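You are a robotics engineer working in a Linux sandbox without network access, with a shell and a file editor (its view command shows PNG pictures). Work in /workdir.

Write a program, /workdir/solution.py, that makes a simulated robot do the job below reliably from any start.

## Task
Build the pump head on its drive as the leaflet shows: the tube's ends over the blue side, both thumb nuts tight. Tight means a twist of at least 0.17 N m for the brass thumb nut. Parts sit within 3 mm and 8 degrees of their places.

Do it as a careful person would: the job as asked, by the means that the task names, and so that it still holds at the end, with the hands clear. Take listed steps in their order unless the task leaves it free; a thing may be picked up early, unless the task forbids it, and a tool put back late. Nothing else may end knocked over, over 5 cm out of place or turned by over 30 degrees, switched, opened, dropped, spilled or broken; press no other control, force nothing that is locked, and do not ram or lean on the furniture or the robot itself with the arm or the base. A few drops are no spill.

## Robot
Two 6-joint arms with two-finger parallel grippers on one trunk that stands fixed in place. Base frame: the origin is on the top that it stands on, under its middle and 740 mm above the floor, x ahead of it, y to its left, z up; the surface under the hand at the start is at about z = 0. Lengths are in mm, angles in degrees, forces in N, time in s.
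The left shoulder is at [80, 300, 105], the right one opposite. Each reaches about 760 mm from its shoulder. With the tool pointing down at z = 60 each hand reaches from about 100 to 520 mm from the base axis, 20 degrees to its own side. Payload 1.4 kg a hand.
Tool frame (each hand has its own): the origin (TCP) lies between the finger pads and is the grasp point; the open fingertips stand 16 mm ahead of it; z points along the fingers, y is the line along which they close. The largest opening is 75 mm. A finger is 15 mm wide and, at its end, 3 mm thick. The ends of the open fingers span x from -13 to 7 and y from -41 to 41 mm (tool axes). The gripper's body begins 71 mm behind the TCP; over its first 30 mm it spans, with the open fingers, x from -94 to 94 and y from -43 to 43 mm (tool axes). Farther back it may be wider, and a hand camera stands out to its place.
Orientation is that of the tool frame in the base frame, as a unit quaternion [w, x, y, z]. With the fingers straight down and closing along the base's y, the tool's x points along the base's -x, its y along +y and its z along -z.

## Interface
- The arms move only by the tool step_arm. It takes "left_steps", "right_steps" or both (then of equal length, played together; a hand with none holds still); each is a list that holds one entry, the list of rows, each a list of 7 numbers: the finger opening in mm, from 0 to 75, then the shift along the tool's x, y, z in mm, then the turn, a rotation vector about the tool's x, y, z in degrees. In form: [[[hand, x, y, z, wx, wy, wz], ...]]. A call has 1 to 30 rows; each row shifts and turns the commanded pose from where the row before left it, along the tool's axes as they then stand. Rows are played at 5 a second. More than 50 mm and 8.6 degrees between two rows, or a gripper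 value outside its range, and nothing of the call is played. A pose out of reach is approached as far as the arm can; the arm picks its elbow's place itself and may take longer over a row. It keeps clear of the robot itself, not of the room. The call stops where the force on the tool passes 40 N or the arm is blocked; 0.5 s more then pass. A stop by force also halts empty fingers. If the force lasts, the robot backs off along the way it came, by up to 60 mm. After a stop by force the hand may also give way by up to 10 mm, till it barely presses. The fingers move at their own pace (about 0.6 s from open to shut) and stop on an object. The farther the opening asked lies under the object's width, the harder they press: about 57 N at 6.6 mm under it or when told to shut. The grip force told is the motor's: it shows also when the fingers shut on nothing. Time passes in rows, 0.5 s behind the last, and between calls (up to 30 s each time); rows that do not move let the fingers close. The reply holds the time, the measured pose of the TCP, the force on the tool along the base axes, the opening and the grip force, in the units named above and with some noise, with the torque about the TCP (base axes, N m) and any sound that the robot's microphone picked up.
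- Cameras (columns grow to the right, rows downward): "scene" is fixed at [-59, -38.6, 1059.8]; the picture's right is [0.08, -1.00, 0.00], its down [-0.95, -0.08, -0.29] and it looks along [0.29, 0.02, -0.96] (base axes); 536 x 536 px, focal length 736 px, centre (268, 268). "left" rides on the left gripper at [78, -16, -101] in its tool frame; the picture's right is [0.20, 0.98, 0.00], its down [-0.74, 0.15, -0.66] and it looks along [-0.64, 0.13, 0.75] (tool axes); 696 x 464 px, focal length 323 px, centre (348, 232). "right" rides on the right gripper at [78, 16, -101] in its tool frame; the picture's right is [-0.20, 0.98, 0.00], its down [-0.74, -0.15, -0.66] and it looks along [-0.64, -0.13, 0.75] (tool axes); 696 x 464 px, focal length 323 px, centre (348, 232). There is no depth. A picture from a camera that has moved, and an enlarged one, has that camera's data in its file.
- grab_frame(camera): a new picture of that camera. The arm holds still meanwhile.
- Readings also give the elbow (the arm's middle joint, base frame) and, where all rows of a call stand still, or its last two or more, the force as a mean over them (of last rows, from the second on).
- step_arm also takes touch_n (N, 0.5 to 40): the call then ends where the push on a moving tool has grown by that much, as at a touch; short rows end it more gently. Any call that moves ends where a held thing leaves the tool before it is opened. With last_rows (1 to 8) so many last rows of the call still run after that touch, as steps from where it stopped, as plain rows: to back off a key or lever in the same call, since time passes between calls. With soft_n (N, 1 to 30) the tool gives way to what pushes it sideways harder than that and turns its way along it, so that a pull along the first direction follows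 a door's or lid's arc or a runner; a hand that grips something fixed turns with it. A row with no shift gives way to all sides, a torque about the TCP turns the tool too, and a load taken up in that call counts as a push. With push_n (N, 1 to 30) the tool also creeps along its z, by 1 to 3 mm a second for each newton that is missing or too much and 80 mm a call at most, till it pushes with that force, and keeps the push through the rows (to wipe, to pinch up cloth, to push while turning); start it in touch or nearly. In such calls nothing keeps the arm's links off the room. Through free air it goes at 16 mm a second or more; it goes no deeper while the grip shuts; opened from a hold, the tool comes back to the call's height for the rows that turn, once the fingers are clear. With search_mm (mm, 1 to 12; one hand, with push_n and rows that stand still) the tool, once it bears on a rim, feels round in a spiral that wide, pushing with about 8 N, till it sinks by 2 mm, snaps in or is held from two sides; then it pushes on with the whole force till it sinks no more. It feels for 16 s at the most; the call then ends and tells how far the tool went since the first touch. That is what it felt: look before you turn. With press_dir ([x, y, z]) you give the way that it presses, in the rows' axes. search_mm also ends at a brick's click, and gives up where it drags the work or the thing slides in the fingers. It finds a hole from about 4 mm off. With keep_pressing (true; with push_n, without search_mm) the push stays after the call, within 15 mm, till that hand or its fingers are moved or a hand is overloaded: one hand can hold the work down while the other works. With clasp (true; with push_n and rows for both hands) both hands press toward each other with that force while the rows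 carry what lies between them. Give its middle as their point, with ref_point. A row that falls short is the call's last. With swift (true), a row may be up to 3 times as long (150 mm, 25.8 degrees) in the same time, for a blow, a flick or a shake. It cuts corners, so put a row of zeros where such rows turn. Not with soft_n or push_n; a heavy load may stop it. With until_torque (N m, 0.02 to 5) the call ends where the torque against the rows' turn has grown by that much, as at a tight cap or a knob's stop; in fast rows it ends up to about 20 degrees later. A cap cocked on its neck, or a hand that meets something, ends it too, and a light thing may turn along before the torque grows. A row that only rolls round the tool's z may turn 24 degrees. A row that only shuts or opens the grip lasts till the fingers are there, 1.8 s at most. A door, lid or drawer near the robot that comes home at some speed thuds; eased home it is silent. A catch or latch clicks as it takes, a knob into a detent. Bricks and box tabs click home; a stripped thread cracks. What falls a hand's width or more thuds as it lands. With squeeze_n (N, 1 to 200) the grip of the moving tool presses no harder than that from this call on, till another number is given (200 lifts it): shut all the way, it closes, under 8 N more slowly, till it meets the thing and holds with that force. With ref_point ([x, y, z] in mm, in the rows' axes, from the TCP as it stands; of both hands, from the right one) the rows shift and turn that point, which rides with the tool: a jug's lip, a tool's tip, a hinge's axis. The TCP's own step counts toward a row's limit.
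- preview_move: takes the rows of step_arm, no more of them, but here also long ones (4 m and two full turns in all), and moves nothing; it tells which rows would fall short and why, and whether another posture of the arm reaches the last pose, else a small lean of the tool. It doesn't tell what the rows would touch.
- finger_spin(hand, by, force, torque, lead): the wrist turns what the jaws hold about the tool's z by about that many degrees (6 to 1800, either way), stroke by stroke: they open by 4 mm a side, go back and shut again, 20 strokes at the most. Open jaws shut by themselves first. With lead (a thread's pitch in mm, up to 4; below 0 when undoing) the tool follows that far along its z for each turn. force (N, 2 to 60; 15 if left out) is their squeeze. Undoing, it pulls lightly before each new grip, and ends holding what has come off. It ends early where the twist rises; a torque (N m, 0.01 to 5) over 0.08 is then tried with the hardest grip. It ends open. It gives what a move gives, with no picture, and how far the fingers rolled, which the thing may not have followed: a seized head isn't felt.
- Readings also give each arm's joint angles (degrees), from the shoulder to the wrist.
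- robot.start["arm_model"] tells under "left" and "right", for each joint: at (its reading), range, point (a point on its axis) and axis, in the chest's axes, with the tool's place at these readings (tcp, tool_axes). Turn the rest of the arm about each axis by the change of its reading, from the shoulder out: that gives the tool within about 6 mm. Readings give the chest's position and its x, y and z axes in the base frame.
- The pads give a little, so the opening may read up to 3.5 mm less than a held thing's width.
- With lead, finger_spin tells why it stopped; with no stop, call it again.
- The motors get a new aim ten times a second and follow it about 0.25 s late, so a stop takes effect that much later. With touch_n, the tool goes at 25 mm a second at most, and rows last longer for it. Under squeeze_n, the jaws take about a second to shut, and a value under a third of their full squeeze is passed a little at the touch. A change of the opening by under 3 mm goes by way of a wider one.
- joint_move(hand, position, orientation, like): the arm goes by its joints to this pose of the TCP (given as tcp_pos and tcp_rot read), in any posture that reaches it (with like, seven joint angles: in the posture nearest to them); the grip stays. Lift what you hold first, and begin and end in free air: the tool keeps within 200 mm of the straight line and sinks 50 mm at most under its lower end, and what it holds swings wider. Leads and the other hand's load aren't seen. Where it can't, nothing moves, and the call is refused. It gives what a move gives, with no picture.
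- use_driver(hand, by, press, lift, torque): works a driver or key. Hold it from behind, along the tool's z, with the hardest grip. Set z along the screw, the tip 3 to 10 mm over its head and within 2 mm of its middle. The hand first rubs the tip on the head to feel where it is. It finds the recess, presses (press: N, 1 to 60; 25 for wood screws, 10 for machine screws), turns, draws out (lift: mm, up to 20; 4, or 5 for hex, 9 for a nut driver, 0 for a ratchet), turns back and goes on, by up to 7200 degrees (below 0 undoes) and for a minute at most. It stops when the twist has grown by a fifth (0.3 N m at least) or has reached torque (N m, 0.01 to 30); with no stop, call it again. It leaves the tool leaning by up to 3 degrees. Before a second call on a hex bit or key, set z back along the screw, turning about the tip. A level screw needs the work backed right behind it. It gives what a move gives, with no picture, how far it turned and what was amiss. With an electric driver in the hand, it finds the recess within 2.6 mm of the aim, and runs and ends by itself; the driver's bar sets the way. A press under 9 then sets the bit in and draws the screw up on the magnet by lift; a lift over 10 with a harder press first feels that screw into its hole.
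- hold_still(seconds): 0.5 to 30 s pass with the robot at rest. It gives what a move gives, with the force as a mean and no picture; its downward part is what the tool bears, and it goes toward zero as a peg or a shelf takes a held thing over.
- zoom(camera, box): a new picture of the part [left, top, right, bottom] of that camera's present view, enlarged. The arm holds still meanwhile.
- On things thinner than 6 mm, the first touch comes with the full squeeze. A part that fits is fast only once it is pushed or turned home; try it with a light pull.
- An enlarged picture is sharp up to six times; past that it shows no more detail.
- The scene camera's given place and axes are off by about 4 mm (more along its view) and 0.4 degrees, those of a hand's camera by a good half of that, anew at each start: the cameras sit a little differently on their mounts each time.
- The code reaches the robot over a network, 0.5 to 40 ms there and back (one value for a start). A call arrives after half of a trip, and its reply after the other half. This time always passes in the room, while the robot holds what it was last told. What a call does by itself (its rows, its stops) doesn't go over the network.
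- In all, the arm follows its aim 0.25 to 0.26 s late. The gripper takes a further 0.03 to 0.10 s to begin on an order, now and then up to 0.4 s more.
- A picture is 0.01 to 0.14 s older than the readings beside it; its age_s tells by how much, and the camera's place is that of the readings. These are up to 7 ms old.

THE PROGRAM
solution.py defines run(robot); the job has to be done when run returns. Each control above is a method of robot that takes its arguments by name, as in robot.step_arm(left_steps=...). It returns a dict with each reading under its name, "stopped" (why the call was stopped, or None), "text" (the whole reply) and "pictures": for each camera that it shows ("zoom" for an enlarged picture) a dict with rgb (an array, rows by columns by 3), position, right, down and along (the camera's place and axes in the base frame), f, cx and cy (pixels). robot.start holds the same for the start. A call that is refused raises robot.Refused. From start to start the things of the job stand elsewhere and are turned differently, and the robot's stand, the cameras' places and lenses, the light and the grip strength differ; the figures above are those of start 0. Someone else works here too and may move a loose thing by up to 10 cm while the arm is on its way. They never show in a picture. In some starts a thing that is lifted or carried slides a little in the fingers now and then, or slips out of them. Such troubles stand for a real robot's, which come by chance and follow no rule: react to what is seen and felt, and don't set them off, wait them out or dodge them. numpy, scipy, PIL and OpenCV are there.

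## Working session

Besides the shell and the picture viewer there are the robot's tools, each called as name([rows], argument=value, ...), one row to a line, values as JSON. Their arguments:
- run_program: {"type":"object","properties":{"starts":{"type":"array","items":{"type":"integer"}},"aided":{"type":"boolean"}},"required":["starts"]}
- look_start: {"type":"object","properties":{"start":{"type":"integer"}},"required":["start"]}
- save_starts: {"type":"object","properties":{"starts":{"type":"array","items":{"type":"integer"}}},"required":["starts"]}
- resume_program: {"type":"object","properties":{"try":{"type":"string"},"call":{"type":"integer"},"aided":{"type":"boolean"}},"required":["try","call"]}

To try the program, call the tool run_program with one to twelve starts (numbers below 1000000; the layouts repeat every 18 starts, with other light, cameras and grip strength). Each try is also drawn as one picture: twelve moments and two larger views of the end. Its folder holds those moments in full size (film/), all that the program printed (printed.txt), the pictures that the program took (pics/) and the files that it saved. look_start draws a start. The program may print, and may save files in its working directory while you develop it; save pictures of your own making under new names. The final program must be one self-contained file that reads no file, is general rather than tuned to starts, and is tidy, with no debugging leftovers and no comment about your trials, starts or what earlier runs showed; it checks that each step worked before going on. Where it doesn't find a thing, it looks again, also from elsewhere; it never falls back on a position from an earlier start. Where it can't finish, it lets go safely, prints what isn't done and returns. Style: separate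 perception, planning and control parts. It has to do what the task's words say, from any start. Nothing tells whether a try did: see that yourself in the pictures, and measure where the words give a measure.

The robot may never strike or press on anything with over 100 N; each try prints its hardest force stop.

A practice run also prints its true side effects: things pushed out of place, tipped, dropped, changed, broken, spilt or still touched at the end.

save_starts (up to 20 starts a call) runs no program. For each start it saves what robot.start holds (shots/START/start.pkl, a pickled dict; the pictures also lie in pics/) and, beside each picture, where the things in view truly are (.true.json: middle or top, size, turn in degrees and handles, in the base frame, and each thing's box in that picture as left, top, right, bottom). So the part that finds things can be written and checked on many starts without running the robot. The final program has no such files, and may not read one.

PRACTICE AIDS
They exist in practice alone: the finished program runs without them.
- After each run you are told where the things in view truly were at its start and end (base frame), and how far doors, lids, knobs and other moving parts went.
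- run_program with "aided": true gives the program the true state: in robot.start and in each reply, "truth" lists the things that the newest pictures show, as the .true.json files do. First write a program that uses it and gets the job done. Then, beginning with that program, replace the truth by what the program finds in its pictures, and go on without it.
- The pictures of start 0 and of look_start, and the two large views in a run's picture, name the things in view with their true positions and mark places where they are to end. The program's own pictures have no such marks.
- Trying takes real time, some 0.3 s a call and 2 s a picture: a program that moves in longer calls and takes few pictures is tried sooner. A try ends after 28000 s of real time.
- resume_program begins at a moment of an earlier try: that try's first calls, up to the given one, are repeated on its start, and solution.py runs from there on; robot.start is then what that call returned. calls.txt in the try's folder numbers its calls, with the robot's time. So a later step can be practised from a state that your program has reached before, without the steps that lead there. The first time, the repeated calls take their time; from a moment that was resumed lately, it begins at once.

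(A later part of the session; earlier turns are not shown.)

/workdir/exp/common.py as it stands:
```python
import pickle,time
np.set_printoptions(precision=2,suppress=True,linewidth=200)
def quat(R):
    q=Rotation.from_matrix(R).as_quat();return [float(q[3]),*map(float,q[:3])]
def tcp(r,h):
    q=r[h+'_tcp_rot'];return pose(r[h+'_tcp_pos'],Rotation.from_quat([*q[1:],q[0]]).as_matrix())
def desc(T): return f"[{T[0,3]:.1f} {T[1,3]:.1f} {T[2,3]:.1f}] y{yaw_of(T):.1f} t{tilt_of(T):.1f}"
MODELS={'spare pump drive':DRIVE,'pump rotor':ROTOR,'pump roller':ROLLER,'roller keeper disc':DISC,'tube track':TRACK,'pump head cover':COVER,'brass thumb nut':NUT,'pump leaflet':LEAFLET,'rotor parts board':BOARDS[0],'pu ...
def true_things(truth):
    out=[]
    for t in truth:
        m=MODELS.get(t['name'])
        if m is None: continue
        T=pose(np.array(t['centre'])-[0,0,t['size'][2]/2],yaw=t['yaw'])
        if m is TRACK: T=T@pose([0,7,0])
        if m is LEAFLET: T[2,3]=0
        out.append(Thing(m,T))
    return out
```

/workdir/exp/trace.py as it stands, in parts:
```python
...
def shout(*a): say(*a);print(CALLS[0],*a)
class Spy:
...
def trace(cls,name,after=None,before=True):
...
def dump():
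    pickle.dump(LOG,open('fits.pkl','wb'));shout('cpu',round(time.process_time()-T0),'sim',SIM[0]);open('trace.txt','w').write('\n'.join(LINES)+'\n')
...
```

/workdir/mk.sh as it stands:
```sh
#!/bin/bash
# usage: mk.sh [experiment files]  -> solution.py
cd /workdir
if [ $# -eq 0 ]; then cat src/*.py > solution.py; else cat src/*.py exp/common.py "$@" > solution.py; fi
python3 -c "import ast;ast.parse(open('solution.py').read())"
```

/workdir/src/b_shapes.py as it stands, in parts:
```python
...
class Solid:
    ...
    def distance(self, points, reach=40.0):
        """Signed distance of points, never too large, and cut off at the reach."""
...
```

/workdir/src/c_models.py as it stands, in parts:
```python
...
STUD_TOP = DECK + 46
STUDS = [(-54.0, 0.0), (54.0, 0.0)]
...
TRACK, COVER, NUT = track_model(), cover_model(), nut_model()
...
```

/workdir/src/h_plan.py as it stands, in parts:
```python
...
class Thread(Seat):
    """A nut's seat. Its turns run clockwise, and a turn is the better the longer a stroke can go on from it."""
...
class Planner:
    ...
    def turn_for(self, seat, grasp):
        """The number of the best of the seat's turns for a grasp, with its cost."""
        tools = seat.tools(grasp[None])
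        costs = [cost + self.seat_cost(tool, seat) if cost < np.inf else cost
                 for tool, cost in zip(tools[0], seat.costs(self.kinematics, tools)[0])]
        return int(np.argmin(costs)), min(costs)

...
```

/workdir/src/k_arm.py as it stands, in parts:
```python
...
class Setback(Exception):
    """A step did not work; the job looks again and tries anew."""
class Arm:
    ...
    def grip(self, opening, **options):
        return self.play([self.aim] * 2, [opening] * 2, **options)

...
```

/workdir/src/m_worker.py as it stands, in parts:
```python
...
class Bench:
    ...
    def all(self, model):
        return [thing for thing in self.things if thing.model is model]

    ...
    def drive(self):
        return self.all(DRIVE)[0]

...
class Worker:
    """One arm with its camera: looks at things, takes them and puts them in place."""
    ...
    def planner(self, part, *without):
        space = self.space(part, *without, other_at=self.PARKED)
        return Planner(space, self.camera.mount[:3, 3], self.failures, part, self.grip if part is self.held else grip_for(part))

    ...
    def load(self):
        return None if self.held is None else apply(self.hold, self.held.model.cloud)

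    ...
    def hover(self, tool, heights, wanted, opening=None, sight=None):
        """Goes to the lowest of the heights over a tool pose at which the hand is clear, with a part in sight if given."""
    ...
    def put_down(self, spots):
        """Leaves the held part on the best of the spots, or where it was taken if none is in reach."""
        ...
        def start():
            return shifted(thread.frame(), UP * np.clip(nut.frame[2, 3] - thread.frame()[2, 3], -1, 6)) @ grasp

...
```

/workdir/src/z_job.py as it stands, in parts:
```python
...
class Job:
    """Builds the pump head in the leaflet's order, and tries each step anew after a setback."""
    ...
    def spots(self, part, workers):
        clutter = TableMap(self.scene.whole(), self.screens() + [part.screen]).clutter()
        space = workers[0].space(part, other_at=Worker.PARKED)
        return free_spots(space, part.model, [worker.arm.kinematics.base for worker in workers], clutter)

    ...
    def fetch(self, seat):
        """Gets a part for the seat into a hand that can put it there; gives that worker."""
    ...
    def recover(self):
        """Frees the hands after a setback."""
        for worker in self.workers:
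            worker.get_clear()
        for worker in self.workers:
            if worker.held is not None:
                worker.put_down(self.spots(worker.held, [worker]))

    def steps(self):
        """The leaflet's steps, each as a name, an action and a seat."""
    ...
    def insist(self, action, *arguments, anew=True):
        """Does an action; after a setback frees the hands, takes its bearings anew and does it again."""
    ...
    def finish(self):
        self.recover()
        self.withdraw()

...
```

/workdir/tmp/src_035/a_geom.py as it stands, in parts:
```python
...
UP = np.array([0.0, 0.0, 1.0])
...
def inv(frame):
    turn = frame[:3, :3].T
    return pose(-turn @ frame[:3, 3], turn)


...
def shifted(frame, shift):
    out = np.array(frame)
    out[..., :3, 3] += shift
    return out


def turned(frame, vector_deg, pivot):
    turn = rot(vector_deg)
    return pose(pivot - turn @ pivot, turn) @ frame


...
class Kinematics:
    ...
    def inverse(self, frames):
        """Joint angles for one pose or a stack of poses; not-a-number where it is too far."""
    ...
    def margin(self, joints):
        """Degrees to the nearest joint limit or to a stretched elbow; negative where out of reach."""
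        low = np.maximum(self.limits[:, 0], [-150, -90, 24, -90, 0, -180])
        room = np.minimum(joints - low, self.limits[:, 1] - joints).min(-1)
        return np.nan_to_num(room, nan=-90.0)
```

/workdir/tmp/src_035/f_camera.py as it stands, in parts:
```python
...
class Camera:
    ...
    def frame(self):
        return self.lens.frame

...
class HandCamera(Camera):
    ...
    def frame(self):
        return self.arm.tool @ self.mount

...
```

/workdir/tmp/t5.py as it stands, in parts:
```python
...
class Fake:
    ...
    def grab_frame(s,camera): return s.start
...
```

```bash
cd /workdir; cat > exp/drop.py <<'E'
# dev experiment: the program itself lets parts fall, to practise the recovery
import glob,json
def layout_of(robot):
    c=[t['centre'] for t in robot.start['truth'] if 'drive' in t['name']][0]
    def d(n):
        ts=[t for f in glob.glob(f'/workdir/shots/{n}/pics/*scene*.true.json') for t in (lambda j:j if isinstance(j,list) else j['things'])(json.load(open(f))) if 'drive' in t['name']]
        return np.linalg.norm(np.array(ts[0]['centre'])-c)
    return min(range(18),key=d)
DROPS=[];DICE=[None]
_enter=Worker.enter
def let_fall(w,seat,share):
    arm,R=w.arm,DICE[0]
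    turn,cost=w.planner(w.held).turn_for(seat,inv(w.hold))
    tool=shifted(seat.frame(seat.turns[turn]),UP*(STUD_TOP-seat.frame()[2,3]))@inv(w.hold)
    for i in range(20):
        if share<1:
            t=shifted(arm.tool,(tool[:3,3]-arm.tool[:3,3])*R.uniform(0,share));t[2,3]=R.uniform(90,150)
            t=turned(t,t[:3,1]*R.uniform(-35,35),t[:3,3])
            if w.bench.drive.distance(t[:3,3]*[1,1,0]+UP*20)<25: continue
        else: t=shifted(tool,np.r_[R.uniform(-18,18,2),20])
        if arm.kinematics.margin(arm.kinematics.inverse(t))>1: break
    w.hover(t,(0,15),15)
    what=w.held.model.name
    arm.grip(75.0);arm.grip(0.0)
    r=arm.robot.grab_frame(camera=arm.hand)
    shout('DROPPED',what,'from',(arm.tool@w.hold)[:3,3].round(),[(t['centre'],t['size']) for t in r.get('truth',[]) if MODELS.get(t['name']) is w.held.model])
    w.target=None
    raise Setback('dev drop')
def entering(w,seat):
    if DROPS: let_fall(w,seat,DROPS.pop())
    return _enter(w,seat)
Worker.enter=entering
for n in ('see_fallen',): trace(Worker,n)
for n in ('search_drive',): trace(Job,n)
def nut_test(J,seat):
    w=J.fetch(seat)
    w.arm.robot.zoom(camera=w.arm.hand,box=[230,180,470,420]);shout('HOLDS nut',desc(w.held.frame))
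    if DROPS: let_fall(w,seat,DROPS.pop())
    w.put_down(J.spots(w.held,[w]))
def run(robot):
    import traceback
    try:
        n=layout_of(robot);DICE[0]=np.random.default_rng(n)
        step,nuts={0:(0,3),1:(1,2),2:(3,2),3:(4,1),4:(5,1),5:(6,1)}[n%6]
        shout('layout',n,'step',step,'nuts',nuts)
        J=Job(Spy(robot));J.insist(J.survey);CAP[0]=950;J.LOOKS=8;J.ATTEMPTS=5
        other=max(J.bench.all(NUT),key=lambda t:t.frame[0,3]) if len(J.bench.all(NUT))>1 else None
        if other: other.mounted=True
        DROPS[:]=[0.5]*nuts
        if nuts==3: DROPS[1]=1
        try: J.insist(nut_test,J,Thread(J.bench.drive,STUDS[0]))
        except Setback as e: shout('NUT TEST FAILED',e);J.recover()
        if other: other.mounted=False
        for i,(name,action,seat) in enumerate(J.steps()):
            DROPS[:]=[1]*(i==step)
            J.insist(action,seat)
            if i==step: shout('STEP DONE',name);break
        J.finish()
    except Exception: shout(traceback.format_exc()[-600:])
    dump()
E
./mk.sh exp/trace.py exp/drop.py; ls shots/0/pics; head -c 300 shots/0/pics/*scene*.true.json; cat tmp/sim_a.txt | cut -c1-330; cat src/f_camera.py
```

```text
000_left.json
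000_left.png
000_left.true.json
000_right.json
000_right.png
000_right.true.json
000_scene.json
000_scene.png
000_scene.true.json
{"time_s": 0.0, "things": [{"name": "spare pump drive", "centre": [244.0, 62.0, 53.0], "size": [150.0, 120.0, 106.0], "yaw": -18.0, "tilt": 0, "foot_top_z": [0.0, 106.0], "box": [153, 209, 271, 338]}, {"name": "pump rotor", "centre": [189.0, 279.0, 19.0], "size": [50.0, 50.0, 31.0], "yaw": -38.0, "t

# ---------------------------------------------------------------- perception: cameras

class Camera:
    """Takes whole or enlarged pictures, with the table's grey balanced to the same grey in each."""

    DOUBT, TILES = 0.5, 3

    def __init__(self, robot, name):
        self.robot, self.name = robot, name
        self.lens = View(robot.start["pictures"][name], doubt=self.DOUBT)
        self.balance = 128.0 / table_colour(self.lens)

    @property
    def frame(self):
        return self.lens.frame

    def lens_at(self, frame):
        """A view that tells where points would show with the camera at that pose."""
        view = copy.copy(self.lens)
        view.frame = frame
        return view

    def whole(self):
        return View(self.robot.grab_frame(camera=self.name)["pictures"][self.name], self.balance, self.frame, self.DOUBT)

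    def enlarged(self, middle, width):
        size = self.lens.size
        half = np.clip(width, size[0] / 6, size[0]) * size / size[0] / 2
        middle = np.clip(middle, half, size - half)
        box = np.clip([*(middle - half), *(middle + half)], 0, [*size, *size]).tolist()
        return View(self.robot.zoom(camera=self.name, box=box)["pictures"]["zoom"], self.balance, self.frame, self.DOUBT)

    def mosaic(self):
        """The whole picture, put together from enlarged ones that are all made equally bright."""
        whole, times = self.whole(), self.TILES
        (w, h), centre = whole.size, whole.centre * times
        rgb = cv2.resize(whole.rgb, None, fx=times, fy=times)
        for corner in np.ndindex(times, times):
            tile = self.enlarged((np.array(corner) + 0.5) * whole.size / times, w / times + 2)
            scale, (x, y) = whole.f * times / tile.f, corner * whole.size
            warp = np.column_stack([np.eye(2) * scale, centre - 0.5 - (tile.centre - 0.5) * scale - [x, y]])
            sharp = cv2.warpAffine(tile.rgb, warp, (w, h), flags=cv2.INTER_CUBIC, borderMode=cv2.BORDER_REPLICATE)
            rgb[y:y + h, x:x + w] = sharp * np.median((rgb[y:y + h, x:x + w].sum(-1) + 1) / (np.abs(sharp.sum(-1)) + 1))
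        return View(dict(rgb=rgb, f=whole.f * times, cx=centre[0], cy=centre[1]), frame=self.frame, doubt=self.DOUBT)

    def close_up(self, points, border):
        """A picture enlarged to hold the points, with so many millimetres around them."""
        pixels = np.clip(self.lens_at(self.frame).project(points), 0, self.lens.size)
        extent = np.ptp(pixels, axis=0) + 2 * border * self.lens.f / np.linalg.norm(points.mean(0) - self.frame[:3, 3])
        return self.enlarged((pixels.min(0) + pixels.max(0)) / 2, (extent / self.lens.size).max() * self.lens.size[0])


class HandCamera(Camera):
    """A camera on a hand. Its mount is measured against the open fingertips."""

    DOUBT, TILES = 2.5, 2

    def __init__(self, robot, arm):
        super().__init__(robot, arm.hand)
        self.arm = arm
        self.mount = inv(arm.tool) @ self.lens.frame
        self.mount_score = 0.0

    @property
    def frame(self):
        return self.arm.tool @ self.mount

    def calibrate(self):
        tool = self.arm.tool
        view = self.close_up(apply(tool, block((-22, 7), (-44, 44), (-5, 16))), 12)
        fit = match(view, FINGERTIPS, variants(tool, view, depths=range(-9, 10, 3)), 9, [4, 4, 4, 0.2, 0.2, 0.2])
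        if fit.score > max(self.mount_score, 0.6):
            self.mount, self.mount_score = inv(fit.frame) @ view.frame, fit.score
        return self.mount_score > 0.85


def table_colour(view):
    """The commonest colour among the lighter parts of the table in a view."""
    pixels = view.project(table_grid((0, 480), (-450, 450), 6.0, 0.0))
    colours = view.sample(pixels[view.contains(pixels, 2)]) + 1
    shades = np.log(colours[colours.sum(1) > 0.55 * np.percentile(colours.sum(1), 80)])
    tints = shades - shades.mean(1, keepdims=True)
    weights = np.ones(len(tints))
    for width in (0.1, 0.05, 0.03, 0.03):
        weights = np.exp(-(((tints - np.average(tints, 0, weights)) / width) ** 2).sum(1) / 2) + 1e-12
    return np.exp(np.average(shades, 0, weights))
```

```bash
cd /workdir; sed -i "s/(t\['centre'\],t\['size'\])/(t['centre'],t['tilt'])/" exp/drop.py; ./mk.sh exp/trace.py exp/drop.py; sleep 45; cat tmp/sim_a.txt | cut -c1-330; ps aux | grep sim.py | head -3
```

```text
101 ok 920s cpu 93  SLIP roller [182. 436.  10.] tilt 90 drive gap 99; SLIP disc [375. 217.   4.] tilt 0 drive gap 39; SLIP nut [290. 212.  70.] tilt 90 drive gap 12; SLIP nut [280.  -2.  18.] tilt 90 drive gap 44 [hand-cover pick 2] [hand-track pick 4] [hand-nut pick 5] [hand-track pick/lift 2] [hand-nut pick/lift 5] [hand-cove
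100 ok 1138s cpu 123  SLIP rotor [367. 185.  74.] tilt 0 drive gap 15; SLIP cover [322.  34.  11.] tilt 0 drive gap 45; SLIP nut [241. 105.  12.] tilt 90 drive gap 17; SLIP nut [384.  73.   8.] tilt 180 drive gap 20; SLIP nut [366.   4.   8.] tilt 180 drive gap 71; ! the nut cannot be grasped as it lies @pick x2; SLIP nut [208. 
```

run_program(starts=[90,91,92,93,94,95,96,97,98,99,100,101], aided=true)

```text
start 90: the program ran to its end; ended at 536 s after 360 calls; force stops 0; side effects: none; picture: runs/036_start90/film.png
truly, at the start (base frame, mm): spare pump drive middle [244.0, 62.0, 53.0], turned -18.0 degrees; pump rotor middle [189.0, 279.0, 19.0], turned -38.0 degrees; pump roller middle [102.0, 37.0, 8.0], turned -170.0 degrees; pump roller middle [416.0, 263.0, 8.0], turned 169.0 degrees; pump roller middle [413.0, 85.0, 8.0], turned -126.0 degrees; roller keeper disc middle [322.0, 226.0, 18.0], turned -109.0 degrees; tube track middle [201.0, -152.0, 23.0], turned -135.0 degrees; pump head cover middle [341.0, -248.0, 28.0], turned -99.0 degrees; brass thumb nut middle [402.0, -63.0, 8.0], turned 148.0 degrees; brass thumb nut middle [464.0, -249.0, 8.0], turned -98.0 degrees; rotor parts board middle [290.0, 274.0, 8.0], turned -89.0 degrees; pump housing board middle [269.0, -237.0, 8.0], turned -99.0 degrees; yellow spill cloth middle [476.0, 484.0, 21.0], its own corners [[498.0, 519.0, 3.0], [463.0, 588.0, 14.0], [392.0, 454.0, 3.0], [527.0, 362.0, 3.0]], 36% lying open; white spill cloth middle [289.0, 508.0, 18.0], its own corners [[362.0, 527.0, 3.0], [244.0, 467.0, 3.0], [165.0, 573.0, 3.0], [405.0, 571.0, 3.0]], 45% lying open; pump leaflet middle [558.0, 44.0, 133.0], turned -95.0 degrees
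truly, at the end (base frame, mm): spare pump drive middle [244.0, 62.0, 53.0], turned -18.0 degrees; pump rotor middle [244.0, 62.0, 74.0], turned -138.0 degrees; pump roller middle [102.0, 37.0, 8.0], turned -170.0 degrees; pump roller middle [416.0, 263.0, 8.0], turned 169.0 degrees; pump roller middle [413.0, 85.0, 8.0], turned -126.0 degrees; roller keeper disc middle [322.0, 226.0, 18.0], turned -109.0 degrees; tube track middle [201.0, -152.0, 23.0], turned -135.0 degrees; pump head cover middle [341.0, -248.0, 28.0], turned -99.0 degrees; brass thumb nut middle [464.0, -249.0, 8.0], turned -98.0 degrees; rotor parts board middle [290.0, 274.0, 8.0], turned -89.0 degrees; pump housing board middle [269.0, -237.0, 8.0], turned -99.0 degrees; yellow spill cloth middle [476.0, 484.0, 21.0], its own corners [[498.0, 519.0, 3.0], [463.0, 588.0, 14.0], [392.0, 454.0, 3.0], [527.0, 362.0, 3.0]], 36% lying open
0 layout 0 step 0 nuts 3
31 HOLDS nut [399.6 -65.7 31.4] y6.4 t0.8
35 DROPPED nut from [407. -60. 110.] [([455.0, 79.0, 12.0], 90), ([464.0, -249.0, 8.0], 0)]
91 HOLDS nut [128.8 -30.1 20.1] y161.4 t1.3
95 DROPPED nut from [195.  82. 126.] [([221.0, 125.0, 66.0], 180), ([464.0, -249.0, 8.0], 0)]
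114 SETBACK in pick the nut cannot be grasped as it lies
187 HOLDS nut [123.7 -26.7 20.0] y-59.7 t1.4
191 DROPPED nut from [125. -37. 123.] [([43.0, -460.0, 13.0], 90), ([464.0, -249.0, 8.0], 0)]
279 SETBACK in see_held the nut is not in the hand as it should be
279 NUT TEST FAILED the nut is not in the hand as it should be
300 DROPPED rotor from [250.  48. 124.] [([260.0, 36.0, 77.0], 9)]
300 SETBACK in insert dev drop
354 STEP DONE rotor
360 cpu 193 sim 536.2

start 91: the program ran to its end; ended at 686 s after 522 calls; force stops 0; side effects: none; picture: runs/036_start91/film.png
truly, at the start (base frame, mm): spare pump drive middle [261.0, -36.0, 53.0], turned -77.0 degrees; pump rotor middle [148.0, 262.0, 16.0], turned 6.0 degrees; pump roller middle [142.0, -82.0, 8.0], turned -27.0 degrees; pump roller middle [147.0, 35.0, 8.0], turned 170.0 degrees; pump roller middle [404.0, -49.0, 8.0], turned -108.0 degrees; roller keeper disc middle [320.0, 153.0, 18.0], turned -119.0 degrees; tube track middle [228.0, -274.0, 23.0], turned -89.0 degrees; pump head cover middle [397.0, -327.0, 25.0], turned -127.0 degrees; brass thumb nut middle [113.0, -203.0, 8.0], turned -135.0 degrees; brass thumb nut middle [219.0, -436.0, 8.0], turned -140.0 degrees; pump housing board middle [289.0, -273.0, 8.0], turned -89.0 degrees; rotor parts board middle [296.0, 206.0, 8.0], turned -99.0 degrees; yellow spill cloth middle [476.0, 434.0, 21.0], its own corners [[498.0, 469.0, 3.0], [463.0, 538.0, 14.0], [392.0, 404.0, 3.0], [527.0, 312.0, 3.0]], 36% lying open; white spill cloth middle [289.0, 458.0, 18.0], its own corners [[362.0, 477.0, 3.0], [244.0, 417.0, 3.0], [165.0, 523.0, 3.0], [405.0, 521.0, 3.0]], 45% lying open; pump leaflet middle [555.0, -16.0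, 133.0], turned -94.0 degrees
truly, at the end (base frame, mm): spare pump drive middle [261.0, -36.0, 53.0], turned -78.0 degrees; pump rotor middle [261.0, -36.0, 74.0], turned -76.0 degrees; pump roller middle [278.0, -31.0, 74.0], turned -106.0 degrees; pump roller middle [67.0, 19.0, 8.0], turned 56.0 degrees; pump roller middle [404.0, -49.0, 8.0], turned -108.0 degrees; roller keeper disc middle [320.0, 153.0, 18.0], turned -119.0 degrees; tube track middle [228.0, -274.0, 23.0], turned -89.0 degrees; pump head cover middle [397.0, -327.0, 25.0], turned -127.0 degrees; brass thumb nut middle [202.0, -106.0, 8.0], turned -179.0 degrees; brass thumb nut middle [219.0, -436.0, 8.0], turned -140.0 degrees; pump housing board middle [289.0, -273.0, 8.0], turned -89.0 degrees; white spill cloth middle [288.0, 458.0, 17.0], its own corners [[368.0, 474.0, 3.0], [244.0, 417.0, 3.0], [164.0, 523.0, 3.0], [407.0, 520.0, 3.0]], 46% lying open; rotor parts board middle [296.0, 206.0, 8.0], turned -99.0 degrees; yellow spill cloth middle [478.0, 434.0, 17.0], its own corners [[502.0, 473.0, 3.0], [461.0, 535.0, 13.0], [385.0, 404.0, 3.0], [526.0, 310.0, 3.0]], 39% lying open
0 layout 1 step 1 nuts 2
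63 HOLDS nut [118.9 -199.6 31.5] y11.8 t1.1
67 DROPPED nut from [ 162. -140.  125.] [([185.0, -122.0, 8.0], 0), ([219.0, -436.0, 8.0], 0)]
101 HOLDS nut [190.8 -121.9 28.2] y8.6 t2.1
105 DROPPED nut from [ 191. -122.  112.] [([202.0, -106.0, 8.0], 0), ([219.0, -436.0, 8.0], 0)]
136 SETBACK in settle the left arm has met something
157 SETBACK in settle the left arm has met something
178 SETBACK in settle the left arm has met something
178 NUT TEST FAILED the left arm has met something
184 SETBACK in pick the rotor cannot be grasped as it lies
190 SETBACK in plan the rotor is out of reach
265 SETBACK in see_loose the rotor is not where it was
333 SETBACK in plan no rotor can be found
472 DROPPED roller from [278. -30. 126.] [([142.0, -82.0, 8.0], 0), ([67.0, 19.0, 8.0], 0), ([404.0, -49.0, 8.0], 0)]
472 SETBACK in insert dev drop
516 STEP DONE rollers
522 cpu 285 sim 686.1

start 92: the program ran to its end; ended at 871 s after 604 calls; force stops 0; side effects: none; picture: runs/036_start92/film.png
truly, at the start (base frame, mm): spare pump drive middle [343.0, 147.0, 53.0], turned 155.0 degrees; pump rotor middle [171.0, 398.0, 16.0], turned -36.0 degrees; pump roller middle [414.0, 316.0, 8.0], turned 89.0 degrees; pump roller middle [396.0, 269.0, 8.0], turned 172.0 degrees; pump roller middle [173.0, 191.0, 8.0], turned 171.0 degrees; roller keeper disc middle [317.0, 319.0, 18.0], turned -110.0 degrees; tube track middle [-11.0, -119.0, 17.0], turned -71.0 degrees; pump head cover middle [282.0, -1.0, 15.0], turned 2.0 degrees; brass thumb nut middle [325.0, -282.0, 8.0], turned -90.0 degrees; brass thumb nut middle [339.0, -223.0, 14.0], turned 31.0 degrees; rotor parts board middle [285.0, 367.0, 8.0], turned -90.0 degrees; pump housing board middle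 [290.0, -129.0, 8.0], turned -83.0 degrees; pump leaflet middle [574.0, 135.0, 133.0], turned -87.0 degrees; yellow spill cloth middle [476.0, 584.0, 21.0], its own corners [[498.0, 619.0, 3.0], [463.0, 688.0, 14.0], [392.0, 554.0, 3.0], [527.0, 462.0, 3.0]], 36% lying open; white spill cloth middle [289.0, 608.0, 18.0], its own corners [[362.0, 627.0, 3.0], [244.0, 567.0, 3.0], [165.0, 673.0, 3.0], [405.0, 671.0, 3.0]], 45% lying open
truly, at the end (base frame, mm): spare pump drive middle [343.0, 148.0, 53.0], turned 155.0 degrees; pump rotor middle [343.0, 147.0, 74.0], turned 35.0 degrees; pump roller middle [301.0, 147.0, 67.0], turned -89.0 degrees; pump roller middle [361.0, 148.0, 74.0], turned -105.0 degrees; pump roller middle [336.0, 130.0, 74.0], turned 92.0 degrees; roller keeper disc middle [317.0, 319.0, 18.0], turned -110.0 degrees; tube track middle [-11.0, -119.0, 17.0], turned -71.0 degrees; pump head cover middle [282.0, -1.0, 15.0], turned 2.0 degrees; brass thumb nut middle [65.0, 254.0, 8.0], turned 73.0 degrees; brass thumb nut middle [339.0, -223.0, 14.0], turned 31.0 degrees; rotor parts board middle [285.0, 367.0, 8.0], turned -90.0 degrees; pump leaflet middle [574.0, 135.0, 133.0], turned -87.0 degrees; pump housing board middle [290.0, -129.0, 8.0], turned -83.0 degrees; white spill cloth middle [289.0, 608.0, 18.0], its own corners [[362.0, 627.0, 3.0], [244.0, 567.0, 3.0], [165.0, 673.0, 3.0], [405.0, 671.0, 3.0]], 45% lying open; yellow spill cloth middle [476.0, 584.0, 21.0], its own corners [[498.0, 619.0, 3.0], [463.0, 688.0, 14.0], [392.0, 554.0, 3.0], [527.0, 462.0, 3.0]], 36% lying open
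0 layout 2 step 3 nuts 2
91 HOLDS nut [146.4 67.6 25.3] y74.9 t1.2
95 DROPPED nut from [156.  75. 106.] [([65.0, 254.0, 8.0], 180), ([339.0, -223.0, 14.0], 0)]
166 SETBACK in plan no nut can be found
254 SETBACK in see_held the nut is not in the hand as it should be
347 SETBACK in pick the nut is not where it was
381 SETBACK in see_held the nut is not in the hand as it should be
381 NUT TEST FAILED the nut is not in the hand as it should be
492 SETBACK in see_loose the roller is not where it was
525 DROPPED roller from [333. 142. 124.] [([301.0, 147.0, 67.0], 90), ([361.0, 148.0, 74.0], 0), ([336.0, 130.0, 74.0], 0)]
525 SETBACK in insert dev drop
550 SETBACK in see_loose the roller is not where it was
583 SETBACK in pick the fingers do not get down beside the roller
604 SETBACK in see_loose the roller is not where it was
604    ~^^^^^^^^^^
  File "solution.py", line 2242, in mount
    self.fetch(seat).insert(seat)
    ~~~~~~~~~~^^^^^^
  File "solution.py", line 2235, in fetch
    worker.pick(part, place)
    ~~~~~~~~~~~^^^^^^^^^^^^^
  File "solution.py", line 2408, in g
    try: r=f(s,*a,**k)
           ~^^^^^^^^^^
  File "solution.py", line 1914, in pick
    self.see_loose(part)
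    ~~~~~~~~~~~~~~^^^^^^
  File "solution.py", line 2408, in g
    try: r=f(s,*a,**k)
           ~^^^^^^^^^^
  File "solution.py", line 1848, in see_loose
    raise self.bench.lose(part)
<run_path>.Setback: the roller is not where it was

604 cpu 357 sim 870.1

start 93: the program ran to its end; ended at 474 s after 351 calls; force stops 0; side effects: none; picture: runs/036_start93/film.png
truly, at the start (base frame, mm): spare pump drive middle [310.0, 82.0, 53.0], turned -86.0 degrees; pump rotor middle [238.0, 332.0, 20.0], turned 0.0 degrees; pump roller middle [193.0, 141.0, 8.0], turned -20.0 degrees; pump roller middle [469.0, 138.0, 8.0], turned -70.0 degrees; pump roller middle [142.0, 210.0, 8.0], turned -1.0 degrees; roller keeper disc middle [360.0, 253.0, 18.0], turned -108.0 degrees; tube track middle [140.0, 30.0, 17.0], turned 51.0 degrees; pump head cover middle [437.0, 16.0, 12.0], turned -96.0 degrees; brass thumb nut middle [429.0, -296.0, 14.0], turned -108.0 degrees; brass thumb nut middle [312.0, -261.0, 14.0], turned -132.0 degrees; rotor parts board middle [327.0, 300.0, 8.0], turned -88.0 degrees; pump housing board middle [343.0, -204.0, 8.0], turned -86.0 degrees; white spill cloth middle [339.0, 558.0, 18.0], its own corners [[412.0, 577.0, 3.0], [294.0, 517.0, 3.0], [215.0, 623.0, 3.0], [455.0, 621.0, 3.0]], 45% lying open; yellow spill cloth middle [526.0, 534.0, 21.0], its own corners [[548.0, 569.0, 3.0], [513.0, 638.0, 14.0], [442.0, 504.0, 3.0], [577.0, 412.0, 3.0]], 36% lying open; pump leaflet middle [616.0, 97.0, 133.0], turned -94.0 degrees
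truly, at the end (base frame, mm): spare pump drive middle [310.0, 82.0, 53.0], turned -86.0 degrees; pump rotor middle [310.0, 82.0, 74.0], turned 34.0 degrees; pump roller middle [302.0, 66.0, 74.0], turned 3.0 degrees; pump roller middle [300.0, 97.0, 74.0], turned 3.0 degrees; pump roller middle [328.0, 84.0, 74.0], turned 19.0 degrees; roller keeper disc middle [311.0, 82.0, 86.0], turned 94.0 degrees; tube track middle [140.0, 30.0, 17.0], turned 51.0 degrees; pump head cover middle [437.0, 16.0, 12.0], turned -96.0 degrees; brass thumb nut middle [429.0, -296.0, 14.0], turned -108.0 degrees; brass thumb nut middle [207.0, -60.0, 8.0], turned 88.0 degrees; rotor parts board middle [327.0, 300.0, 8.0], turned -88.0 degrees; pump housing board middle [343.0, -204.0, 8.0], turned -86.0 degrees; yellow spill cloth middle [526.0, 534.0, 21.0], its own corners [[548.0, 569.0, 3.0], [513.0, 638.0, 14.0], [442.0, 504.0, 3.0], [577.0, 412.0, 3.0]], 36% lying open
0 layout 3 step 4 nuts 1
32 HOLDS nut [317.1 -262.6 27.9] y-3.6 t1.8
36 DROPPED nut from [ 313. -238.   78.] [([429.0, -296.0, 14.0], 0), ([246.0, -158.0, 19.0], 90)]
73 SETBACK in see_held the nut is not in the hand as it should be
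129 HOLDS nut [85.8 -73.5 19.1] y165.2 t1.4
295 DROPPED disc from [323.  69. 127.] [([341.0, 39.0, 62.0], 180)]
295 SETBACK in insert dev drop
345 STEP DONE disc
351 cpu 128 sim 473.8

start 94: the program ran to its end; ended at 816 s after 558 calls; force stops 0; side effects: none; picture: runs/036_start94/film.png
truly, at the start (base frame, mm): spare pump drive middle [183.0, -136.0, 53.0], turned -155.0 degrees; pump rotor middle [202.0, 65.0, 16.0], turned 100.0 degrees; pump roller middle [470.0, 181.0, 8.0], turned -59.0 degrees; pump roller middle [336.0, -172.0, 8.0], turned 120.0 degrees; pump roller middle [64.0, 50.0, 8.0], turned -20.0 degrees; roller keeper disc middle [342.0, 58.0, 18.0], turned -112.0 degrees; tube track middle [84.0, -534.0, 17.0], turned 17.0 degrees; pump head cover middle [394.0, -472.0, 18.0], turned -8.0 degrees; brass thumb nut middle [347.0, -93.0, 8.0], turned 137.0 degrees; brass thumb nut middle [178.0, -314.0, 8.0], turned 163.0 degrees; white spill cloth middle [339.0, 358.0, 18.0], its own corners [[412.0, 377.0, 3.0], [294.0, 317.0, 3.0], [215.0, 423.0, 3.0], [455.0, 421.0, 3.0]], 45% lying open; pump housing board middle [349.0, -394.0, 8.0], turned -81.0 degrees; yellow spill cloth middle [526.0, 334.0, 21.0], its own corners [[548.0, 369.0, 3.0], [513.0, 438.0, 14.0], [442.0, 304.0, 3.0], [577.0, 212.0, 3.0]], 36% lying open; rotor parts board middle [312.0, 107.0, 8.0], turned -92.0 degrees; pump leaflet middle [627.0, -115.0, 133.0], turned -88.0 degrees; folded teal scrub top middle [169.0, 636.0, 29.0], turned -89.0 degrees
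truly, at the end (base frame, mm): spare pump drive middle [183.0, -136.0, 53.0], turned -155.0 degrees; pump rotor middle [183.0, -136.0, 74.0], turned 85.0 degrees; pump roller middle [164.0, -135.0, 74.0], turned -135.0 degrees; pump roller middle [190.0, -152.0, 74.0], turned -87.0 degrees; roller keeper disc middle [182.0, -135.0, 86.0], turned -155.0 degrees; tube track middle [180.0, -130.0, 75.0], turned -155.0 degrees; pump head cover middle [395.0, -472.0, 18.0], turned -8.0 degrees; brass thumb nut middle [347.0, -93.0, 8.0], turned 137.0 degrees; brass thumb nut middle [124.0, -5.0, 13.0], turned 166.0 degrees; white spill cloth middle [339.0, 358.0, 18.0], its own corners [[412.0, 377.0, 3.0], [294.0, 317.0, 3.0], [215.0, 423.0, 3.0], [455.0, 421.0, 3.0]], 45% lying open; pump housing board middle [349.0, -394.0, 8.0], turned -81.0 degrees; rotor parts board middle [312.0, 107.0, 8.0], turned -92.0 degrees; yellow spill cloth middle [526.0, 334.0, 21.0], its own corners [[548.0, 369.0, 3.0], [513.0, 438.0, 14.0], [442.0, 304.0, 3.0], [577.0, 212.0, 3.0]], 36% lying open; folded teal scrub top middle [169.0, 636.0, 29.0], turned -89.0 degrees
0 layout 4 step 5 nuts 1
44 SETBACK in pick the nut is not where it was
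77 HOLDS nut [143.0 -385.2 30.8] y0.3 t1.9
81 DROPPED nut from [ 153. -375.  105.] [([347.0, -93.0, 8.0], 0), ([200.0, -385.0, 8.0], 180)]
100 SETBACK in pick the nut cannot be grasped as it lies
209 SETBACK in pick the nut looks different from each side
259 SETBACK in pick the nut looks different from each side
259 NUT TEST FAILED the nut looks different from each side
489 DROPPED track from [ 203. -148.  126.] [([194.0, -147.0, 96.0], 26)]
489 SETBACK in insert dev drop
505 SETBACK in see_drive the drive is not where it was
553 STEP DONE track
558 cpu 258 sim 816.0

start 95: the program ran to its end; ended at 592 s after 432 calls; force stops 0; side effects: none; picture: runs/036_start95/film.png
truly, at the start (base frame, mm): spare pump drive middle [299.0, 66.0, 53.0], turned 99.0 degrees; pump rotor middle [195.0, 257.0, 16.0], turned 126.0 degrees; pump roller middle [140.0, 159.0, 8.0], turned -64.0 degrees; pump roller middle [198.0, 21.0, 8.0], turned 18.0 degrees; roller keeper disc middle [370.0, 262.0, 18.0], turned -107.0 degrees; tube track middle [284.0, -177.0, 23.0], turned -80.0 degrees; pump head cover middle [443.0, -250.0, 20.0], turned -93.0 degrees; brass thumb nut middle [287.0, -348.0, 8.0], turned -60.0 degrees; brass thumb nut middle [112.0, -183.0, 8.0], turned -102.0 degrees; rotor parts board middle [336.0, 309.0, 8.0], turned -87.0 degrees; pump housing board middle [345.0, -166.0, 8.0], turned -80.0 degrees; white spill cloth middle [339.0, 558.0, 18.0], its own corners [[412.0, 577.0, 3.0], [294.0, 517.0, 3.0], [215.0, 623.0, 3.0], [455.0, 621.0, 3.0]], 45% lying open; yellow spill cloth middle [526.0, 534.0, 21.0], its own corners [[548.0, 569.0, 3.0], [513.0, 638.0, 14.0], [442.0, 504.0, 3.0], [577.0, 412.0, 3.0]], 36% lying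 open; pump leaflet middle [623.0, 81.0, 133.0], turned -89.0 degrees
truly, at the end (base frame, mm): spare pump drive middle [299.0, 66.0, 53.0], turned 99.0 degrees; pump rotor middle [299.0, 66.0, 74.0], turned -23.0 degrees; pump roller middle [281.0, 64.0, 74.0], turned -91.0 degrees; pump roller middle [306.0, 83.0, 74.0], turned -19.0 degrees; roller keeper disc middle [299.0, 66.0, 86.0], turned -143.0 degrees; tube track middle [305.0, 67.0, 75.0], turned 99.0 degrees; pump head cover middle [298.0, 66.0, 104.0], turned -81.0 degrees; brass thumb nut middle [287.0, -348.0, 8.0], turned -60.0 degrees; brass thumb nut middle [224.0, -196.0, 14.0], turned 107.0 degrees; rotor parts board middle [336.0, 309.0, 8.0], turned -87.0 degrees; pump housing board middle [345.0, -166.0, 8.0], turned -80.0 degrees; yellow spill cloth middle [526.0, 534.0, 21.0], its own corners [[548.0, 569.0, 3.0], [513.0, 638.0, 14.0], [442.0, 504.0, 3.0], [577.0, 412.0, 3.0]], 36% lying open
0 layout 5 step 6 nuts 1
53 HOLDS nut [118.4 -185.4 30.1] y8.2 t0.5
57 DROPPED nut from [ 194. -106.  113.] [([287.0, -348.0, 8.0], 0), ([231.0, -202.0, 14.0], 180)]
84 SETBACK in pick the nut cannot be grasped as it lies
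101 SETBACK in pick the nut cannot be grasped as it lies
116 SETBACK in see_loose the nut is not where it was
139 SETBACK in pick the nut cannot be grasped as it lies
139 NUT TEST FAILED the nut cannot be grasped as it lies
373 DROPPED cover from [293.  55. 128.] [([289.0, 50.0, 112.0], 9)]
373 SETBACK in insert dev drop
427 STEP DONE cover
432 cpu 176 sim 591.5

start 96: the program ran to its end; ended at 473 s after 307 calls; force stops 0; side effects: none; picture: runs/036_start96/film.png
truly, at the start (base frame, mm): spare pump drive middle [169.0, 106.0, 53.0], turned -172.0 degrees; pump rotor middle [474.0, 327.0, 16.0], turned -71.0 degrees; pump roller middle [205.0, 213.0, 8.0], turned 141.0 degrees; pump roller middle [450.0, 250.0, 8.0], turned -178.0 degrees; pump roller middle [443.0, 99.0, 8.0], turned 34.0 degrees; roller keeper disc middle [351.0, 281.0, 18.0], turned -117.0 degrees; tube track middle [299.0, -230.0, 23.0], turned 175.0 degrees; pump head cover middle [211.0, -355.0, 12.0], turned -159.0 degrees; brass thumb nut middle [333.0, 172.0, 8.0], turned 130.0 degrees; brass thumb nut middle [364.0, 70.0, 8.0], turned -145.0 degrees; rotor parts board middle [325.0, 332.0, 8.0], turned -97.0 degrees; pump housing board middle [323.0, -196.0, 8.0], turned -93.0 degrees; white spill cloth middle [339.0, 558.0, 18.0], its own corners [[412.0, 577.0, 3.0], [294.0, 517.0, 3.0], [215.0, 623.0, 3.0], [455.0, 621.0, 3.0]], 45% lying open; yellow spill cloth middle [526.0, 534.0, 21.0], its own corners [[548.0, 569.0, 3.0], [513.0, 638.0, 14.0], [442.0, 504.0, 3.0], [577.0, 412.0, 3.0]], 36% lying open; pump leaflet middle [619.0, 97.0, 133.0], turned -89.0 degrees
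truly, at the end (base frame, mm): spare pump drive middle [169.0, 106.0, 53.0], turned -172.0 degrees; pump rotor middle [169.0, 107.0, 74.0], turned -52.0 degrees; pump roller middle [205.0, 213.0, 8.0], turned 141.0 degrees; pump roller middle [450.0, 250.0, 8.0], turned -178.0 degrees; pump roller middle [443.0, 99.0, 8.0], turned 34.0 degrees; roller keeper disc middle [351.0, 281.0, 18.0], turned -117.0 degrees; tube track middle [299.0, -230.0, 23.0], turned 175.0 degrees; pump head cover middle [211.0, -355.0, 12.0], turned -159.0 degrees; brass thumb nut middle [262.0, 0.0, 8.0], turned -129.0 degrees; brass thumb nut middle [364.0, 70.0, 8.0], turned -145.0 degrees; rotor parts board middle [325.0, 332.0, 8.0], turned -97.0 degrees; pump housing board middle [323.0, -196.0, 8.0], turned -93.0 degrees; yellow spill cloth middle [526.0, 534.0, 21.0], its own corners [[548.0, 569.0, 3.0], [513.0, 638.0, 14.0], [442.0, 504.0, 3.0], [577.0, 412.0, 3.0]], 36% lying open
0 layout 6 step 0 nuts 3
65 HOLDS nut [325.4 170.7 26.2] y6.3 t2.5
69 DROPPED nut from [302. 154.  87.] [([354.0, 131.0, 8.0], 0), ([364.0, 70.0, 8.0], 0)]
101 HOLDS nut [346.2 131.0 22.2] y6.6 t2.7
105 DROPPED nut from [218. 128. 127.] [([219.0, 129.0, 66.0], 0), ([364.0, 70.0, 8.0], 0)]
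135 HOLDS nut [217.4 129.4 107.6] y6.9 t1.8
139 DROPPED nut from [220. 126. 126.] [([217.0, 137.0, 66.0], 180), ([364.0, 70.0, 8.0], 0)]
153 SETBACK in pick the nut cannot be grasped as it lies
222 HOLDS nut [175.3 -17.7 22.9] y174.8 t1.0
247 DROPPED rotor from [173.  93. 125.] [([192.0, 65.0, 74.0], 0)]
247 SETBACK in insert dev drop
301 STEP DONE rotor
307 cpu 184 sim 472.9

start 97: the program ran to its end; ended at 435 s after 301 calls; force stops 0; side effects: none; picture: runs/036_start97/film.png
truly, at the start (base frame, mm): spare pump drive middle [333.0, 182.0, 53.0], turned -123.0 degrees; pump rotor middle [180.0, 198.0, 16.0], turned -174.0 degrees; pump roller middle [460.0, 205.0, 8.0], turned 6.0 degrees; pump roller middle [154.0, 374.0, 8.0], turned -63.0 degrees; pump roller middle [174.0, 451.0, 8.0], turned 144.0 degrees; roller keeper disc middle [367.0, 369.0, 18.0], turned -110.0 degrees; tube track middle [285.0, -217.0, 17.0], turned -125.0 degrees; pump head cover middle [476.0, -129.0, 21.0], turned -14.0 degrees; brass thumb nut middle [442.0, 1.0, 14.0], turned 86.0 degrees; brass thumb nut middle [138.0, -109.0, 8.0], turned -19.0 degrees; rotor parts board middle [335.0, 417.0, 8.0], turned -90.0 degrees; pump leaflet middle [624.0, 166.0, 133.0], turned -92.0 degrees; pump housing board middle [336.0, -65.0, 8.0], turned -104.0 degrees; yellow spill cloth middle [526.0, 634.0, 21.0], its own corners [[548.0, 669.0, 3.0], [513.0, 738.0, 14.0], [442.0, 604.0, 3.0], [577.0, 512.0, 3.0]], 36% lying open; white spill cloth middle [339.0, 658.0, 18.0], its own corners [[412.0, 677.0, 3.0], [294.0, 617.0, 3.0], [215.0, 723.0, 3.0], [455.0, 721.0, 3.0]], 45% lying open
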